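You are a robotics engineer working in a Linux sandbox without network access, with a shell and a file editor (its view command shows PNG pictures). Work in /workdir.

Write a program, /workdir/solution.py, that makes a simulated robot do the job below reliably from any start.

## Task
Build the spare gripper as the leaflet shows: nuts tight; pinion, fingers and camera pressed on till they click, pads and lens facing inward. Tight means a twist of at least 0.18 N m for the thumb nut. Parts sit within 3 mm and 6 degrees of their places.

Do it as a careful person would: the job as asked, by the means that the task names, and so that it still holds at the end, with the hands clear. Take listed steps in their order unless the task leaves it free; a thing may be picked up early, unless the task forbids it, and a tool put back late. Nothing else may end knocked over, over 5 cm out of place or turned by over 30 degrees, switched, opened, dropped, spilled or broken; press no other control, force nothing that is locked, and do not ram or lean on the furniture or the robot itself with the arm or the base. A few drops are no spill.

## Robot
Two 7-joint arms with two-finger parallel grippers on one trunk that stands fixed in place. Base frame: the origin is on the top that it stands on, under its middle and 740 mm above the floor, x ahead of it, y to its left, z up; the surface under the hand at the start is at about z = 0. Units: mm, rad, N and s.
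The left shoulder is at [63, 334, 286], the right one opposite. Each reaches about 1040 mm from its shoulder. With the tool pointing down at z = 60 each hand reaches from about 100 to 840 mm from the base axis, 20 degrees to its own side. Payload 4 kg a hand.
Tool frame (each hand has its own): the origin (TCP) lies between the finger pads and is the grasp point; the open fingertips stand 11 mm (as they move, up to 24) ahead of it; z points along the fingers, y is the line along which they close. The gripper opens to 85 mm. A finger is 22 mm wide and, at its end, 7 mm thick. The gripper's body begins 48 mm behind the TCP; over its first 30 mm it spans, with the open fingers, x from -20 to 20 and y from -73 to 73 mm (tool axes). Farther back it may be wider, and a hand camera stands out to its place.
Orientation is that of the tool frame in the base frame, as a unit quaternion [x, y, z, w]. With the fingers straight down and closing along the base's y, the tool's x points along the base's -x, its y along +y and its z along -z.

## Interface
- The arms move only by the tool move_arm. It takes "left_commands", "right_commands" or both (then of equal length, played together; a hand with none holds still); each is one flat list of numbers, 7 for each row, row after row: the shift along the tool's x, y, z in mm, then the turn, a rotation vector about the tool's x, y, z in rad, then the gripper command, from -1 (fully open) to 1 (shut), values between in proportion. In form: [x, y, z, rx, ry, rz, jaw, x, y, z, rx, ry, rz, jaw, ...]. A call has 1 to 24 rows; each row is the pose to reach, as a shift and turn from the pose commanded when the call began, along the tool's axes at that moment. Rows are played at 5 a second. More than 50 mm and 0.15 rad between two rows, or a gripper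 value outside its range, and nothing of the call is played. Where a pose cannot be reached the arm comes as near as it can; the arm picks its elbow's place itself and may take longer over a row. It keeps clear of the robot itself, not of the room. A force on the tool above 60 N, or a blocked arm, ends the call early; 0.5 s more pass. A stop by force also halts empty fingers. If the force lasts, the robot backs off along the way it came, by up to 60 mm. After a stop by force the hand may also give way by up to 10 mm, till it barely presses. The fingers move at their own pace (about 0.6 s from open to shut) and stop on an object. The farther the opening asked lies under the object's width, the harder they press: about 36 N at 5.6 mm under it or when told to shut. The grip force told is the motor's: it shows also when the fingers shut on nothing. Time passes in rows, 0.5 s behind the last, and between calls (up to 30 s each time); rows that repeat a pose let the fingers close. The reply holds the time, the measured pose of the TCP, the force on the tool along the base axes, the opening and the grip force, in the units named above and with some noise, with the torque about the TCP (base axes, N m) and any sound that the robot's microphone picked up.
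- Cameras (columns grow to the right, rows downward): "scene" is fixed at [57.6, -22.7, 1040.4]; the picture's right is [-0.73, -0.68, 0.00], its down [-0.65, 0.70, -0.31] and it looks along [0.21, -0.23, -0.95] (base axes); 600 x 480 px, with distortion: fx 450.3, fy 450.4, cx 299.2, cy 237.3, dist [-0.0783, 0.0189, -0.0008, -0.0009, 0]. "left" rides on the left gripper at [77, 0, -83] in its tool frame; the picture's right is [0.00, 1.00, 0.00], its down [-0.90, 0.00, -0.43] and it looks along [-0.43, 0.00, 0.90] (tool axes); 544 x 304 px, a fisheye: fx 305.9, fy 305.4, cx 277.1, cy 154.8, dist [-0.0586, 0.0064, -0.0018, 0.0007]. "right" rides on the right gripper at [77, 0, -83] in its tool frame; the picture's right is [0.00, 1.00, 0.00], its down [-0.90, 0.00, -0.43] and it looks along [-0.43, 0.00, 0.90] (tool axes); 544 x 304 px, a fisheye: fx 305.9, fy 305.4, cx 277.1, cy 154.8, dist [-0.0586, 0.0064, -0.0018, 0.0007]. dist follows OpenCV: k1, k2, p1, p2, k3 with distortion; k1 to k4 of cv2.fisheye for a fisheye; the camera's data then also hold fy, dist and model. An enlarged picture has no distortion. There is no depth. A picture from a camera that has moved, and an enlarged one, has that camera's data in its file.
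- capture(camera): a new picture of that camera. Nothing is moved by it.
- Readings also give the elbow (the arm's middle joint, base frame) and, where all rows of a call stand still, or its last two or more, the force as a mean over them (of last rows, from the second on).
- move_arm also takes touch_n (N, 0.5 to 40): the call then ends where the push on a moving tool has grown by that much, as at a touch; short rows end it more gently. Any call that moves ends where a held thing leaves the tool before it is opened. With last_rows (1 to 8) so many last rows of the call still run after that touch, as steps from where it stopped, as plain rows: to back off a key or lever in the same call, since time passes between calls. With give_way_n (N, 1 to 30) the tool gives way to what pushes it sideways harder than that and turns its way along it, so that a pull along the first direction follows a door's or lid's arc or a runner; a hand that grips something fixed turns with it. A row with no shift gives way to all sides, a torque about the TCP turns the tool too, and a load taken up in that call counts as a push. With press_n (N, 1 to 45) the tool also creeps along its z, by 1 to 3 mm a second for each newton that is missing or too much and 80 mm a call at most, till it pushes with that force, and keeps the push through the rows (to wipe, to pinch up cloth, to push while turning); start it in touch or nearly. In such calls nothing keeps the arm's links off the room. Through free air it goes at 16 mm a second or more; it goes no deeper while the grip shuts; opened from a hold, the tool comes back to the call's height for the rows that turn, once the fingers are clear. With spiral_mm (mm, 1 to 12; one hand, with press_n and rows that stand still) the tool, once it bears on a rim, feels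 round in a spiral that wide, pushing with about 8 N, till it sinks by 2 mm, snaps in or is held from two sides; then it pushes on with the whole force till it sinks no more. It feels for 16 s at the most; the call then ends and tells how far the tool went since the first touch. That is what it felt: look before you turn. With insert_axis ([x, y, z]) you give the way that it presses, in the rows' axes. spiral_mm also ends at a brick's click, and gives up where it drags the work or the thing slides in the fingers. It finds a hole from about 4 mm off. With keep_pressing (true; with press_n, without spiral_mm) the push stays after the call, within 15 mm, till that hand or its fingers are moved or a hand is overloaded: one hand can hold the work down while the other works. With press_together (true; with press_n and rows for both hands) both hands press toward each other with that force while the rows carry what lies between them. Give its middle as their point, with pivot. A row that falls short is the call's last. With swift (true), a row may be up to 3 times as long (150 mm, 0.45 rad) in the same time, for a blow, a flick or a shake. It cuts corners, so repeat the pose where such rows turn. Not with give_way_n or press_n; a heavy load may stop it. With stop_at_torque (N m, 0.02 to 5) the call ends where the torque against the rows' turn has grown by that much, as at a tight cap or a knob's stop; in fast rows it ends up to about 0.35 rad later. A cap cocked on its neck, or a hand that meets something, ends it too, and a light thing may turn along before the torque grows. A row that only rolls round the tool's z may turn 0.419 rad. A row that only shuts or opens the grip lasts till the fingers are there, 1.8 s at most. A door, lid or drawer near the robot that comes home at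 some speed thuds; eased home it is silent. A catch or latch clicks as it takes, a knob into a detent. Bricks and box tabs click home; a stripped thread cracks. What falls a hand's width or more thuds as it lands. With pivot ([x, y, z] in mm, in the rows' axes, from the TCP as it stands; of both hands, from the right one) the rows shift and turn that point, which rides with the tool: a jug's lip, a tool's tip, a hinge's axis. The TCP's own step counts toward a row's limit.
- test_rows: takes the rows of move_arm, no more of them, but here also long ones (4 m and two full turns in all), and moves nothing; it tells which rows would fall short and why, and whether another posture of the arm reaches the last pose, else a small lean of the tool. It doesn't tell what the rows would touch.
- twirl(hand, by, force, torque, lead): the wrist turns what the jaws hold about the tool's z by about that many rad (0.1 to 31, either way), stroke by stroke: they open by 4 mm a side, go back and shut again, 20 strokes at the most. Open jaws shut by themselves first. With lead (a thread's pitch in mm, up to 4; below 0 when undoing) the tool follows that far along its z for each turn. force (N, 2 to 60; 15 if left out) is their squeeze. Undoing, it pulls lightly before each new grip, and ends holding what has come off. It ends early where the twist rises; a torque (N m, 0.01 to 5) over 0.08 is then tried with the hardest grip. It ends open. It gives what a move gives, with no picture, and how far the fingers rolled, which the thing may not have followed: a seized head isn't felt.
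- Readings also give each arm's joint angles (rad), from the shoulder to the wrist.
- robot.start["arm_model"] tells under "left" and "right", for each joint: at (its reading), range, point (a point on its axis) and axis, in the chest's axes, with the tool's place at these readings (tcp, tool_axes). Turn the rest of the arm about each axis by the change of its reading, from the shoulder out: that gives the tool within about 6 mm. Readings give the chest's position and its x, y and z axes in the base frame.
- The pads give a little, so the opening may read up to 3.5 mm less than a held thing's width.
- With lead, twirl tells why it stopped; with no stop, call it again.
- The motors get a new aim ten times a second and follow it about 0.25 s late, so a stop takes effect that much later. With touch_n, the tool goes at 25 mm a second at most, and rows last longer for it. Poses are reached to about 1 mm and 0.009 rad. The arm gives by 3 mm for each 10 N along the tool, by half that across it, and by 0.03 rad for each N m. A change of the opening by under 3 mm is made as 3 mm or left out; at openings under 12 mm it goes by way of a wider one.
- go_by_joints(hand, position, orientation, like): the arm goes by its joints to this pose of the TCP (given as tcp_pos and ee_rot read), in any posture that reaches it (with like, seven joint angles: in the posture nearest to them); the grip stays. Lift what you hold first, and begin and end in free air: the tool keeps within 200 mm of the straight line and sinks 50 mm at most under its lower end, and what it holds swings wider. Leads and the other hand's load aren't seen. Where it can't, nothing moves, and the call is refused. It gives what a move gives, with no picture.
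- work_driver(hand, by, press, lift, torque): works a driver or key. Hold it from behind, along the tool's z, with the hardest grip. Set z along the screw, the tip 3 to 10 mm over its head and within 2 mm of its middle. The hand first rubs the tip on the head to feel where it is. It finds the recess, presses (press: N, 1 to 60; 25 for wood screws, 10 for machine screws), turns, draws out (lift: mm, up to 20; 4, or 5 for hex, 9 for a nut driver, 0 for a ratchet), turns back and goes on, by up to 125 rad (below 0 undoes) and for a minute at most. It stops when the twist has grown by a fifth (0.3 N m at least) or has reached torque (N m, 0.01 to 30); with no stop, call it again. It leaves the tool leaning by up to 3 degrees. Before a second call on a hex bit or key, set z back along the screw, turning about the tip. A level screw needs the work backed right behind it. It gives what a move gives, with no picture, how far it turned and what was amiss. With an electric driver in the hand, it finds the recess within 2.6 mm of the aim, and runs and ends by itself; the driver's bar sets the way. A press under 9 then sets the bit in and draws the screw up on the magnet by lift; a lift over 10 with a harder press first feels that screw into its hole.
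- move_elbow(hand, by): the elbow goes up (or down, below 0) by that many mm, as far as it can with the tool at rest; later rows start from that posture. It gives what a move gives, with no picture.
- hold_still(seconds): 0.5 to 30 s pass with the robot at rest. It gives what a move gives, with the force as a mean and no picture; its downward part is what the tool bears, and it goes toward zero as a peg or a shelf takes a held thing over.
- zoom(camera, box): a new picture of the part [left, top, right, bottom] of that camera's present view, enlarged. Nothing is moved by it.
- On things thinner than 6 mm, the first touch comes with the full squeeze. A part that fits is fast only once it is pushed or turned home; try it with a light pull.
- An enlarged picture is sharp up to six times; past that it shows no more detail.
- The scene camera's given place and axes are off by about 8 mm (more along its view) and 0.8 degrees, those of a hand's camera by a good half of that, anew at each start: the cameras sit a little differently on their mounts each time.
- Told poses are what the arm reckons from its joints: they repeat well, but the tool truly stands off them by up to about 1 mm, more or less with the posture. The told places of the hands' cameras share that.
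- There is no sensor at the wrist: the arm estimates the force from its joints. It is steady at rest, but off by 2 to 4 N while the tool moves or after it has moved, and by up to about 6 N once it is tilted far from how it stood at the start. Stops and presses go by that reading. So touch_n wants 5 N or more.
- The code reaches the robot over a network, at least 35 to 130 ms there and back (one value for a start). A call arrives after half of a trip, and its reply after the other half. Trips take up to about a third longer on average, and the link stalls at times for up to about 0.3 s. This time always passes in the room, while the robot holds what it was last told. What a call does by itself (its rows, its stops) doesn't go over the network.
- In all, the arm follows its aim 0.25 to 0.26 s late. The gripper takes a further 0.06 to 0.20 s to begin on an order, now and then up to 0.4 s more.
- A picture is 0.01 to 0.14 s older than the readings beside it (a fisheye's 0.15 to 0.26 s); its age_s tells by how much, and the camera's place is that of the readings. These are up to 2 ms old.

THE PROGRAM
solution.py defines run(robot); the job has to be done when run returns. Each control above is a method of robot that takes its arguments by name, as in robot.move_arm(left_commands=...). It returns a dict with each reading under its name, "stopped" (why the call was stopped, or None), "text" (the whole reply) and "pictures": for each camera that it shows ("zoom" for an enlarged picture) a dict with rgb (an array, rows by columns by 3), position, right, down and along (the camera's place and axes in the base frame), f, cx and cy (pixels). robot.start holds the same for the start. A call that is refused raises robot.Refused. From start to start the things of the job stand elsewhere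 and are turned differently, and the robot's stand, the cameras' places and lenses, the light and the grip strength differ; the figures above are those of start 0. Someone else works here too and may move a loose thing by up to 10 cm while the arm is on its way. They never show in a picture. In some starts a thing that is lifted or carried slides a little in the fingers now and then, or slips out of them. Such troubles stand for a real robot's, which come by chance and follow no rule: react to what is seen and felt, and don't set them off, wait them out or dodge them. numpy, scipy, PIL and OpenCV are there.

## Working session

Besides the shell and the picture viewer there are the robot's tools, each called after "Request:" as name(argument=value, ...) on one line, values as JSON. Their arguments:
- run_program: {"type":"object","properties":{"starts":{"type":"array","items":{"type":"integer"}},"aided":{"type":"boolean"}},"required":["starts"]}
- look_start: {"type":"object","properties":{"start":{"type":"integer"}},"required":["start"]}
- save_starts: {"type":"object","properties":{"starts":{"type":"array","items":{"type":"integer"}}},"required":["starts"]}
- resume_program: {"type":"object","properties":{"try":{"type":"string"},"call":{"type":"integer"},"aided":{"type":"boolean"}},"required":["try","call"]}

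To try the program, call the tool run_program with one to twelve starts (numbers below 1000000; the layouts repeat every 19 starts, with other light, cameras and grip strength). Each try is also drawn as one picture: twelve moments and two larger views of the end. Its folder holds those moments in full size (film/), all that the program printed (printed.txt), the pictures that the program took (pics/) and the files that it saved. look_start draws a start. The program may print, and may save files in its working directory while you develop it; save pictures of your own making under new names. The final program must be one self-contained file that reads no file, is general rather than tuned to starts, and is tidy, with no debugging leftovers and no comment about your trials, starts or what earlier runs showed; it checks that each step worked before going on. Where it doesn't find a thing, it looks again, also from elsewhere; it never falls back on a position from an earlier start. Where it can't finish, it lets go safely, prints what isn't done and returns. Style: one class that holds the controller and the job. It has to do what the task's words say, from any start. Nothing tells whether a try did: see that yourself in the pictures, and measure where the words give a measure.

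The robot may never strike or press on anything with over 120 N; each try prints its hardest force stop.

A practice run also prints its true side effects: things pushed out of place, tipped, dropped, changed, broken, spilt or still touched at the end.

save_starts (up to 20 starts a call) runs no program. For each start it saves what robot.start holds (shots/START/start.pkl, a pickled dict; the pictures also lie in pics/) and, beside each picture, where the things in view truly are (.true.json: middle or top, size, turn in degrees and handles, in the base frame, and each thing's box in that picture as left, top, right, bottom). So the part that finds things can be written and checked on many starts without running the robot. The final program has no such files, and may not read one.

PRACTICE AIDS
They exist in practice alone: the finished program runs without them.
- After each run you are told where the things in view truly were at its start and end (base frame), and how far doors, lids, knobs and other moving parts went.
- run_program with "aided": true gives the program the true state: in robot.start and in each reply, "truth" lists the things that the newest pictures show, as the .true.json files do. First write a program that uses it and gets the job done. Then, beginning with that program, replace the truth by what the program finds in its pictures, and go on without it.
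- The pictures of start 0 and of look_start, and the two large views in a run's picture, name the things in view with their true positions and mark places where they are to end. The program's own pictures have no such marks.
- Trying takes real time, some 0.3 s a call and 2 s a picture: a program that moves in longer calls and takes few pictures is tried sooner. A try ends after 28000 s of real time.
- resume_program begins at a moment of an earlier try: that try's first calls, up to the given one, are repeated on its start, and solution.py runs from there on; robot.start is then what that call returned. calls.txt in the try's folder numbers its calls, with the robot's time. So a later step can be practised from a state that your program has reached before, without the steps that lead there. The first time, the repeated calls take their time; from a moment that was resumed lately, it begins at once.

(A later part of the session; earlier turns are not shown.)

```bash
cd /workdir && ls -la . src dev runs && cat src/a_geom.py
```

```text
.:
total 40
drwxr-xr-x  8 agent agent 4096 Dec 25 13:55 .
drwxr-xr-x 22 root  root  4096 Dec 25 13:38 ..
drwxr-xr-x  2 agent agent 4096 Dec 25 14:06 dev
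drwxr-xr-x  2 agent agent 4096 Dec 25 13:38 pics
drwxr-xr-x 11 agent agent 4096 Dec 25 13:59 runs
drwxr-xr-x 21 agent agent 4096 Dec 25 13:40 shots
-rw-r--r--  1 agent agent 7826 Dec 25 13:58 solution.py
drwxr-xr-x  2 agent agent 4096 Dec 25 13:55 src
drwxr-xr-x  3 agent agent 4096 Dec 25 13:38 start0

dev:
total 84
drwxr-xr-x 2 agent agent 4096 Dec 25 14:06 .
drwxr-xr-x 8 agent agent 4096 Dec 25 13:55 ..
-rw-r--r-- 1 agent agent 5819 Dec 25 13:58 base0.py
-rw-r--r-- 1 agent agent  755 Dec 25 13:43 e1.py
-rw-r--r-- 1 agent agent  917 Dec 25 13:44 e2.py
-rw-r--r-- 1 agent agent  781 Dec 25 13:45 e3.py
-rw-r--r-- 1 agent agent  896 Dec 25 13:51 e4.py
-rw-r--r-- 1 agent agent 2007 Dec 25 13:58 e5.py
-rw-r--r-- 1 agent agent 1643 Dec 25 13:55 m_housing.py
-rw-r--r-- 1 agent agent  795 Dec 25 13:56 m_housing2.py
-rw-r--r-- 1 agent agent 1555 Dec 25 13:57 m_pads.py
-rw-r--r-- 1 agent agent 1766 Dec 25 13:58 m_pads2.py
-rw-r--r-- 1 agent agent 3445 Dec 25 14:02 m_parts.py
-rw-r--r-- 1 agent agent  825 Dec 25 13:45 mont.py
-rw-r--r-- 1 agent agent  454 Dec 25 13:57 t1.py
-rw-r--r-- 1 agent agent  963 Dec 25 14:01 t2.py
-rw-r--r-- 1 agent agent  940 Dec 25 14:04 t3.py
-rw-r--r-- 1 agent agent  938 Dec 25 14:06 t4.py
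-rw-r--r-- 1 agent agent 5997 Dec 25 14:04 tools.py

runs:
total 44
drwxr-xr-x 11 agent agent 4096 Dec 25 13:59 .
drwxr-xr-x  8 agent agent 4096 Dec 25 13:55 ..
drwxr-xr-x  4 agent agent 4096 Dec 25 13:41 002_start3
drwxr-xr-x  4 agent agent 4096 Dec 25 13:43 003_start1
drwxr-xr-x  4 agent agent 4096 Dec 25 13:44 004_start1
drwxr-xr-x  4 agent agent 4096 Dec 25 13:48 005_start1
drwxr-xr-x  4 agent agent 4096 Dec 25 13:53 006_start14
drwxr-xr-x  4 agent agent 4096 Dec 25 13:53 006_start16
drwxr-xr-x  4 agent agent 4096 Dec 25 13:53 006_start4
drwxr-xr-x  4 agent agent 4096 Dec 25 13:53 006_start8
drwxr-xr-x  4 agent agent 4096 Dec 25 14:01 007_start16

src:
total 28
drwxr-xr-x 2 agent agent 4096 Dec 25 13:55 .
drwxr-xr-x 8 agent agent 4096 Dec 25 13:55 ..
-rw-r--r-- 1 agent agent 4942 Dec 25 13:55 a_geom.py
-rw-r--r-- 1 agent agent 8525 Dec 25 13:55 c_vision.py
"""Builds the spare gripper: finds the parts with the hand cameras and fits them in the leaflet's order."""
import itertools
from types import SimpleNamespace as Record

import cv2
import numpy as np
from scipy import ndimage
from scipy.spatial import ConvexHull
from scipy.spatial.transform import Rotation

X, Y, Z = np.eye(3)


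# ---------------------------------------------------------------- poses (4 x 4 matrices, mm)

def unit(v):
    return v / np.maximum(np.linalg.norm(v, axis=-1, keepdims=True), 1e-12)


def pose(position=(0, 0, 0), rotation=np.eye(3)):
    T = np.eye(4)
    T[:3, :3], T[:3, 3] = rotation, position
    return T


def shift(x=0.0, y=0.0, z=0.0):
    return pose((x, y, z))


def turn(axis, degrees):
    return pose(rotation=Rotation.from_rotvec(np.radians(degrees) * unit(np.asarray(axis, float))).as_matrix())


def twist(step):
    """The pose given by a shift and a rotation vector."""
    return pose(step[:3], Rotation.from_rotvec(step[3:6]).as_matrix())


def twist_of(T):
    return np.r_[T[:3, 3], Rotation.from_matrix(T[:3, :3]).as_rotvec()]


def inverse(T):
    return pose(-T[:3, :3].T @ T[:3, 3], T[:3, :3].T)


def apply(T, points):
    return np.asarray(points, float) @ T[:3, :3].T + T[:3, 3]


def angle(a, b):
    """Degrees between two directions."""
    return float(np.degrees(np.arccos(np.clip(unit(a) @ unit(b), -1, 1))))


def gap(A, B):
    """Distance (mm) and angle (degrees) between two poses."""
    step = twist_of(inverse(A) @ B)
    return np.linalg.norm(step[:3]), np.degrees(np.linalg.norm(step[3:]))


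def heading(T):
    return float(np.degrees(np.arctan2(T[1, 0], T[0, 0])))


def aligning(a, b):
    """The smallest turn that takes direction a to direction b."""
    axis = np.cross(a, b)
    if np.linalg.norm(axis) < 1e-9:
        axis = np.cross(a, X if abs(unit(a)[0]) < 0.9 else Y)
    return turn(axis, angle(a, b))


# ---------------------------------------------------------------- shapes made of convex solids

def slab(x0, x1, y0, y1, z):
    return [[x0, y0, z], [x1, y0, z], [x1, y1, z], [x0, y1, z]]


def box(x0, x1, y0, y1, z0, z1, top=0.0, foot=0.0):
    """Corners of a box whose upper or lower rim may be chamfered."""
    corners = slab(x0, x1, y0, y1, z0 + foot) + slab(x0, x1, y0, y1, z1 - top)
    for c, z in ((top, z1), (foot, z0)):
        if c:
            corners += slab(x0 + c, x1 - c, y0 + c, y1 - c, z)
    return np.array(corners, float)


def lathe(levels, x=0.0, y=0.0, sides=16):
    """Corners of a round solid, given as (radius, height) pairs."""
    a = np.arange(sides) * 2 * np.pi / sides
    return np.concatenate([np.c_[x + r * np.cos(a), y + r * np.sin(a), np.full(sides, z)] for r, z in levels])


def disc(r, z0, z1, x=0.0, y=0.0, sides=16):
    return lathe([(r, z0), (r, z1)], x, y, sides)


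def shape(solids):
    """A shape from (corners, paint) pairs: its face planes, and its edges as pairs of corner numbers."""
    planes, starts, paints, edges, count = [], [], [], [], 0
    for corners, paint in solids:
        hull = ConvexHull(corners)
        faces = np.array([e for i, e in enumerate(hull.equations)
                          if not (np.abs(hull.equations[:i] - e).max(1) < 1e-4).any()])
        on = np.abs(corners @ faces[:, :3].T + faces[:, 3]) < 1e-3
        shared = on.astype(int) @ on.T
        edges += [(count + i, count + j) for i, j in zip(*np.nonzero(np.triu(shared, 1) >= 2))]
        starts.append(len(planes))
        planes += list(faces)
        paints += [paint] * len(faces)
        count += len(corners)
    corners = np.concatenate([c for c, _ in solids])
    return Record(solids=solids, corners=corners, planes=np.array(planes), starts=np.array(starts),
                  paints=np.array(paints), edges=np.array(edges),
                  middle=(corners.min(0) + corners.max(0)) / 2, radius=np.linalg.norm(np.ptp(corners, axis=0)) / 2)


def cast(form, origin, rays):
    """Where rays from one origin first meet a shape: the multiple of each ray (inf for a miss) and the face."""
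    slope = (rays @ form.planes[:, :3].T).astype(np.float32)
    slope[np.abs(slope) < 1e-7] = 1e-7
    t = -(form.planes[:, :3] @ origin + form.planes[:, 3]).astype(np.float32) / slope
    entering = np.where(slope < 0, t, -np.inf)
    enter = np.maximum.reduceat(entering, form.starts, axis=1)
    leave = np.minimum.reduceat(np.where(slope > 0, t, np.inf), form.starts, axis=1)
    enter[(enter > leave) | (enter <= 0)] = np.inf
    first, reach = enter.argmin(1), enter.min(1)
    owner = np.searchsorted(form.starts, np.arange(len(form.planes)), side="right") - 1
    return reach, np.where(owner == first[:, None], entering, -np.inf).argmax(1)


def clearance(form, points):
    """About how far points (in the shape's frame) lie outside of it; negative inside."""
    heights = points @ form.planes[:, :3].T + form.planes[:, 3]
    return np.maximum.reduceat(heights, form.starts, axis=-1).min(-1)
```

```bash
cd /workdir && cat src/c_vision.py && cat dev/tools.py
```

```text
# ---------------------------------------------------------------- pictures and edge fitting

def make_view(picture, mount=np.eye(4)):
    """A picture with its camera; mount corrects the camera's told place."""
    axes = Rotation.from_matrix(np.c_[picture["right"], picture["down"], picture["along"]]).as_matrix()
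    told = pose(picture["position"], axes)
    image = cv2.GaussianBlur(np.log(picture["rgb"].astype(np.float32) + 12), (0, 0), 0.7)
    return Record(rgb=picture["rgb"], image=image, told=told, T=told @ mount, model=picture.get("model"),
                  f=np.array([picture["f"], picture.get("fy", picture["f"])]),
                  centre=np.array([picture["cx"], picture["cy"]]), dist=picture.get("dist"),
                  size=np.array(picture["rgb"].shape[1::-1]), blinds=[])


def project(view, points):
    """Pixels of base-frame points; far outside the picture for points behind the camera."""
    local = apply(inverse(view.T), points)
    xy = local[..., :2] / np.maximum(local[..., 2:], 1e-3)
    r = np.maximum(np.linalg.norm(xy, axis=-1, keepdims=True), 1e-9)
    if view.model == "fisheye":
        a, k = np.arctan(r), view.dist
        xy = xy / r * a * (1 + k[0] * a ** 2 + k[1] * a ** 4 + k[2] * a ** 6 + k[3] * a ** 8)
    elif view.model == "radial":
        xy = xy * (1 + view.dist[0] * np.minimum(r, 1.2) ** 2 + view.dist[1] * np.minimum(r, 1.2) ** 4)
    return np.clip(np.where(local[..., 2:] > 1, xy * view.f + view.centre, -1e4), -1e4, 1e4)


def within(view, pixels, margin=0.0):
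    return ((pixels >= margin) & (pixels <= view.size - 1 - margin)).all(-1)


def sample(image, pixels):
    pixels = pixels.astype(np.float32)
    return cv2.remap(image, pixels[..., 0], pixels[..., 1], cv2.INTER_LINEAR, borderMode=cv2.BORDER_REPLICATE)


def hidden(view, points, blinds):
    """Which points lie behind one of the (shape, pose) pairs."""
    behind = np.zeros(len(points), bool)
    for form, T in blinds:
        back = inverse(T)
        eye = apply(back, view.T[:3, 3])
        rays = apply(back, points) - eye
        to_middle = form.middle - eye
        near = np.flatnonzero(np.linalg.norm(np.cross(unit(rays), to_middle), axis=1) < form.radius)
        if len(near):
            behind[near] |= cast(form, eye, rays[near])[0] < 1 - 0.5 / np.linalg.norm(rays[near], axis=1)
    return behind


def outline(form, T, view, blinds=(), spacing=7.0):
    """Points on those edges of a shape that the view should show, about `spacing` pixels apart."""
    eye = apply(inverse(T), view.T[:3, 3])
    a, b = form.corners[form.edges[:, 0]], form.corners[form.edges[:, 1]]
    scale = view.f[0] / np.linalg.norm(form.middle - eye)
    length = np.linalg.norm(np.cross(b - a, unit((a + b) / 2 - eye)), axis=1) * scale
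    counts = np.where(length > 3.5, np.maximum(np.round(length / spacing), 1), 0).astype(int)
    edge = np.repeat(np.arange(len(a)), counts)
    part = (np.arange(len(edge)) - np.repeat(np.cumsum(counts) - counts, counts) + 0.5) / counts[edge]
    points = a[edge] + part[:, None] * (b - a)[edge]
    keep = within(view, project(view, apply(T, points)), 4)
    edge, part, points = edge[keep], part[keep], points[keep]
    along = unit((b - a)[edge])
    rays = points - eye
    aside = unit(np.cross(rays, along)) * max(0.12, 0.5 / scale)
    (t0, f0), (t1, f1) = cast(form, eye, rays - aside), cast(form, eye, rays + aside)
    far = np.linalg.norm(rays, axis=1)
    d0, d1 = (np.minimum(t0, 9) - 1) * far, (np.minimum(t1, 9) - 1) * far
    slack = 0.5 + 4 * np.linalg.norm(aside, axis=1)
    bend = (form.planes[f0, :3] * form.planes[f1, :3]).sum(1)
    rim = np.isinf(t0) != np.isinf(t1)
    step = (np.abs(d0 - d1) > 2 * slack) & (np.abs(form.planes[f0] - form.planes[f1]).max(1) > 0.05)
    painted = form.paints[f0] != form.paints[f1]
    keep = (np.abs(np.minimum(d0, d1)) < slack) & (rim | step | painted | (bend < 0.8))
    keep[keep] = ~hidden(view, apply(T, points[keep]), list(view.blinds) + list(blinds))
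    return Record(points=points[keep], along=along[keep], rim=rim[keep], edge=edge[keep], part=part[keep],
                  outward=np.where(np.isinf(t1), 1.0, -1.0)[keep, None] * unit(aside[keep]))


def find_edges(view, marks, T, reach):
    """Looks across each mark for the picture's edges, up to `reach` pixels to either side."""
    pixels = project(view, apply(T, marks.points))
    tangent = unit(project(view, apply(T, marks.points + 0.2 * marks.along)) - pixels)
    normal = tangent[:, ::-1] * [1, -1]
    offsets = np.arange(-reach - 2, reach + 3, dtype=float)
    line = pixels[:, None] + offsets[:, None] * normal[:, None]
    profile = sum(sample(view.image, line + k * tangent[:, None]) for k in (-2.4, -1.2, 0, 1.2, 2.4)) / 5
    slope = np.linalg.norm(profile[:, 2:] - profile[:, :-2], axis=2) / 2
    before, here, after = slope[:, :-2], slope[:, 1:-1], slope[:, 2:]
    place = offsets[2:-2] + 0.5 * (before - after) / np.minimum(before - 2 * here + after, -1e-9)
    ground = np.percentile(slope, 25, axis=1)[:, None]
    strength = np.where((here >= before) & (here > after), np.clip((here - 1.5 * ground - 0.008) / 0.05, 0, 1), 0)
    strength = np.where(here > 0.3 * ndimage.maximum_filter1d(here, 9, axis=1), strength, 0)
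    return Record(pixels=pixels, normal=normal, place=np.where(strength > 0, place, 0), strength=strength)


def match(found, moved, spread):
    """For marks that have moved by so many pixels: the offset of the likeliest edge, and the trust in it."""
    miss = found.place - moved[:, None]
    fit = found.strength / (1 + (miss / spread) ** 2) ** 2
    best = fit.argmax(1)[:, None]
    return np.take_along_axis(miss, best, 1)[:, 0], np.take_along_axis(fit, best, 1)[:, 0]


def fit_edges(form, views, place, start, stiffness, schedule, blinds=()):
    """Adjusts numbers till a shape's edges lie on those of the pictures.

    place(numbers, view) gives the shape's pose and the camera's; stiffness holds the numbers near zero;
    schedule lists the search widths in mm. Returns the numbers, the share of the edges that were met,
    and how firmly the pictures fix the numbers.
    """
    numbers = np.array(start, float)
    share, firmness = 0.0, np.zeros((len(numbers), len(numbers)))

    def pixels(values, view, marks):
        T, view.T = place(values, view)
        return project(view, apply(T, marks.points))

    for width in schedule:
        sights = []
        for view in views:
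            T, view.T = place(numbers, view)
            scale = view.f[0] / np.linalg.norm(apply(T, form.middle) - view.T[:3, 3])
            marks = outline(form, T, view, blinds, max(7.0, form.radius * scale / 30))
            if len(marks.points) > 5:
                reach = int(np.clip(width * scale * 1.5, 4, 60))
                found = find_edges(view, marks, T, reach)
                slopes = np.stack([((pixels(numbers + d, view, marks) - found.pixels) * found.normal).sum(1) / 1e-4
                                   for d in 1e-4 * np.eye(len(numbers))], 1)
                sights.append((found, slopes, max(width * scale, 1.6)))
        if not sights:
            break
        change = np.zeros(len(numbers))
        for narrowing in (1.0, 1.0, 0.8, 0.6, 0.5):
            firmness, pull, met = np.zeros_like(firmness), -stiffness * (numbers + change), []
            for found, slopes, spread in sights:
                moved = slopes @ change
                miss, trust = match(found, moved, spread * narrowing)
                weight = trust / (spread * narrowing) ** 2 / 4
                firmness += (slopes.T * weight) @ slopes
                pull += slopes.T @ (weight * miss)
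                met.append(np.sqrt(match(found, moved, max(spread, 2.0))[1]))
            change += np.linalg.solve(firmness + np.diag(stiffness + 1e-9), pull)
        numbers += change
        share = float(np.concatenate(met).mean())
    for view in views:
        view.T = place(numbers, view)[1]
    return numbers, share, firmness


def fit_pose(form, T, views, slack, schedule, blinds=()):
    """Fits a shape's pose; slack gives how far it may be off (mm and degrees, in base axes about its middle)."""
    middle = shift(*apply(T, form.middle))
    local = inverse(middle) @ T
    stiffness = 1 / (np.asarray(slack, float) * np.r_[1, 1, 1, [np.pi / 180] * 3]) ** 2
    step, share, _ = fit_edges(form, views, lambda s, view: (middle @ twist(s) @ local, view.T), np.zeros(6),
                               stiffness, schedule, blinds)
    return middle @ twist(step) @ local, share


import json,glob,sys,os,re
from PIL import Image
def load_src(*names):
    g={}
    for n in names: exec(compile(open('/workdir/src/'+n+'.py').read(),n,'exec'),g)
    return {k:v for k,v in g.items() if not k.startswith('__')}
globals().update(load_src('a_geom','c_vision'))
np.set_printoptions(precision=2,suppress=True,linewidth=200)
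def load_pic(f):
    d=json.load(open(f[:-4]+'.json')); d['rgb']=np.array(Image.open(f).convert('RGB')); return d
def load_view(f,mount=np.eye(4)):
    v=make_view(load_pic(f),mount); v.name=f; return v
def overlay(view,items,gam=0.7,sc=1,spacing=4):
    im=(255*(view.rgb/255.)**gam).astype('uint8')
    if sc!=1: im=cv2.resize(im,None,fx=sc,fy=sc,interpolation=cv2.INTER_CUBIC)
    for form,T in items:
        m=outline(form,T,view,spacing=spacing)
        if not len(m.points): continue
        f=find_edges(view,m,T,4); miss,tr=match(f,np.zeros(len(m.points)),2.0)
        for p,t in zip(f.pixels,tr):
            q=np.round((p+.5)*sc-.5).astype(int); im[q[1],q[0]]=(0,255,0) if t>.35 else (255,0,0)
            im[q[1],q[0]+1]=im[q[1],q[0]]
    return im
def save_mont(ims,cols,out='/tmp/a.png',rot=True):
    h=max(i.shape[0] for i in ims); w=max(i.shape[1] for i in ims)
    W=np.zeros((h*((len(ims)+cols-1)//cols),w*cols,3),'uint8')
    for k,i in enumerate(ims):
        if rot: i=i[::-1,::-1]
        W[(k//cols)*h:(k//cols)*h+i.shape[0],(k%cols)*w:(k%cols)*w+i.shape[1]]=i
    Image.fromarray(W).save(out)
def fit_dims(build,dims,free,groups,schedule,verbose=True,dsig=1.5,jit=0.4):
    """groups: list of Record(T, views, mount(6), slack(6), mslack) ; per-view jitter of the camera position"""
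    dims=dict(dims); d0=dict(dims)
    for g in groups:
        for v in g.views:
            if not hasattr(v,'jit'): v.jit=np.zeros(3)
    for width in schedule:
        form=shape(build(Record(**dims)))
        dc=[]
        for k in free:
            c=np.concatenate([c for c,_ in build(Record(**{**dims,k:dims[k]+1e-3}))]); dc.append((c-form.corners)/1e-3)
        n=len(free)+sum(12+3*len(g.views) for g in groups); S=[]; o=len(free)
        stiff=np.zeros(n); cur=np.zeros(n); stiff[:o]=1/dsig**2; cur[:o]=[dims[k]-d0[k] for k in free]
        for g in groups:
            stiff[o:o+6]=1/(np.array(g.slack)*np.r_[1,1,1,[np.pi/180]*3])**2
            stiff[o+6:o+12]=1/(np.array([g.ms*4]*3+[g.ms*0.008]*3))**2; cur[o+6:o+12]=g.mount-getattr(g,'mount0',0)
            for j,v in enumerate(g.views):
                v.T=shift(*v.jit)@v.told@twist(g.mount); jo=o+12+3*j
                stiff[jo:jo+3]=1/jit**2; cur[jo:jo+3]=v.jit
                sc=v.f[0]/np.linalg.norm(apply(g.T,form.middle)-v.T[:3,3])
                m=outline(form,g.T,v,spacing=5)
                if len(m.points)<5: continue
                f=find_edges(v,m,g.T,int(np.clip(width*sc*1.5,4,60)))
                J=np.zeros((len(m.points),n),np.float32); e=form.edges[m.edge]
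                pr=lambda T,P:((project(v,apply(T,P))-f.pixels)*f.normal).sum(1)
                for i in range(len(free)):
                    J[:,i]=pr(g.T,m.points+1e-3*(dc[i][e[:,0]]*(1-m.part[:,None])+dc[i][e[:,1]]*m.part[:,None]))/1e-3
                mid=shift(*g.T[:3,3])
                for i,d in enumerate(1e-4*np.eye(6)):
                    J[:,o+i]=pr(mid@twist(d)@inverse(mid)@g.T,m.points)/1e-4
                    if i<3: J[:,jo+i]=-J[:,o+i]
                for i,d in enumerate(1e-4*np.eye(6)):
                    v.T=shift(*v.jit)@v.told@twist(g.mount+d); J[:,o+6+i]=pr(g.T,m.points)/1e-4
                v.T=shift(*v.jit)@v.told@twist(g.mount)
                S.append((f,J,max(width*sc,1.6)))
            o+=12+3*len(g.views)
        ch=np.zeros(n)
        for nar in (1,1,.8,.6,.5):
            Hh=np.diag(stiff); b=-stiff*(cur+ch); met=[]
            for f,J,sp in S:
                miss,tr=match(f,J@ch,sp*nar); w=tr/(sp*nar)**2/4; c=np.flatnonzero(np.abs(J).max(0)>0); Jc=J[:,c]
                Hh[np.ix_(c,c)]+=(Jc.T*w)@Jc; b[c]+=Jc.T@(w*miss); met.append(np.sqrt(match(f,J@ch,max(sp,2))[1]))
            ch+=np.linalg.solve(Hh,b)
        for i,k in enumerate(free): dims[k]+=ch[i]
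        o=len(free)
        for g in groups:
            mid=shift(*g.T[:3,3]); g.T=mid@twist(ch[o:o+6])@inverse(mid)@g.T; g.mount=g.mount+ch[o+6:o+12]
            for j,v in enumerate(g.views):
                v.jit=v.jit+ch[o+12+3*j:o+15+3*j]; v.T=shift(*v.jit)@v.told@twist(g.mount)
            o+=12+3*len(g.views)
    if verbose:
        sd=np.sqrt(np.diag(np.linalg.inv(Hh)))
        print('share %.2f'%np.concatenate(met).mean(),' '.join('%s=%.2f%s'%(k,dims[k],'?' if sd[i]>.25 else '') for i,k in enumerate(free)))
        for g in groups: print('  T',g.T[:3,3],np.degrees(Rotation.from_matrix(g.T[:3,:3]).as_euler('xyz')),'mount',g.mount[:3],np.degrees(g.mount[3:]),'jit',np.std([v.jit for v in g.views],0))
    return dims
def ortho(view,T,xr,yr,res,step=20,gam=0.5):
    xs=np.arange(xr[0],xr[1],res); ys=np.arange(yr[0],yr[1],res)
    P=np.stack(np.meshgrid(xs,ys),-1); P=apply(T,np.concatenate([P,np.zeros_like(P[...,:1])],-1))
    px=project(view,P); im=sample((255*(view.rgb/255.)**gam).astype('uint8'),px); im[~within(view,px)]=0; g=im.copy()
    for x in range(int(np.ceil(xr[0]/step))*step,xr[1],step):
        u=int((x-xr[0])/res); g[:,u]=(255,255,0); cv2.putText(im,str(x),(u+1,10),0,.3,(255,0,0))
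    for y in range(int(np.ceil(yr[0]/step))*step,yr[1],step):
        u=int((y-yr[0])/res); g[u]=(255,255,0); cv2.putText(im,str(y),(1,u-1),0,.3,(255,0,0))
    return (im*.75+g*.25).astype('uint8')
import pickle
def truth(s):
    d={}
    for c in ['scene','left','right']:
        for t in json.load(open(f'/workdir/shots/{s%19}/pics/000_{c}.true.json'))['things']: d[(t['name'],tuple(t['centre']))]=t
    return list(d.values())
def true_H(s):
    b=[t for t in truth(s) if t['name']=='camera bracket'][0]
    return shift(b['centre'][0],b['centre'][1],0)@turn(Z,b['yaw'])@shift(-240,-20.5,0)
def start_of(s): return pickle.load(open(f'/workdir/shots/{s}/start.pkl','rb'))
```

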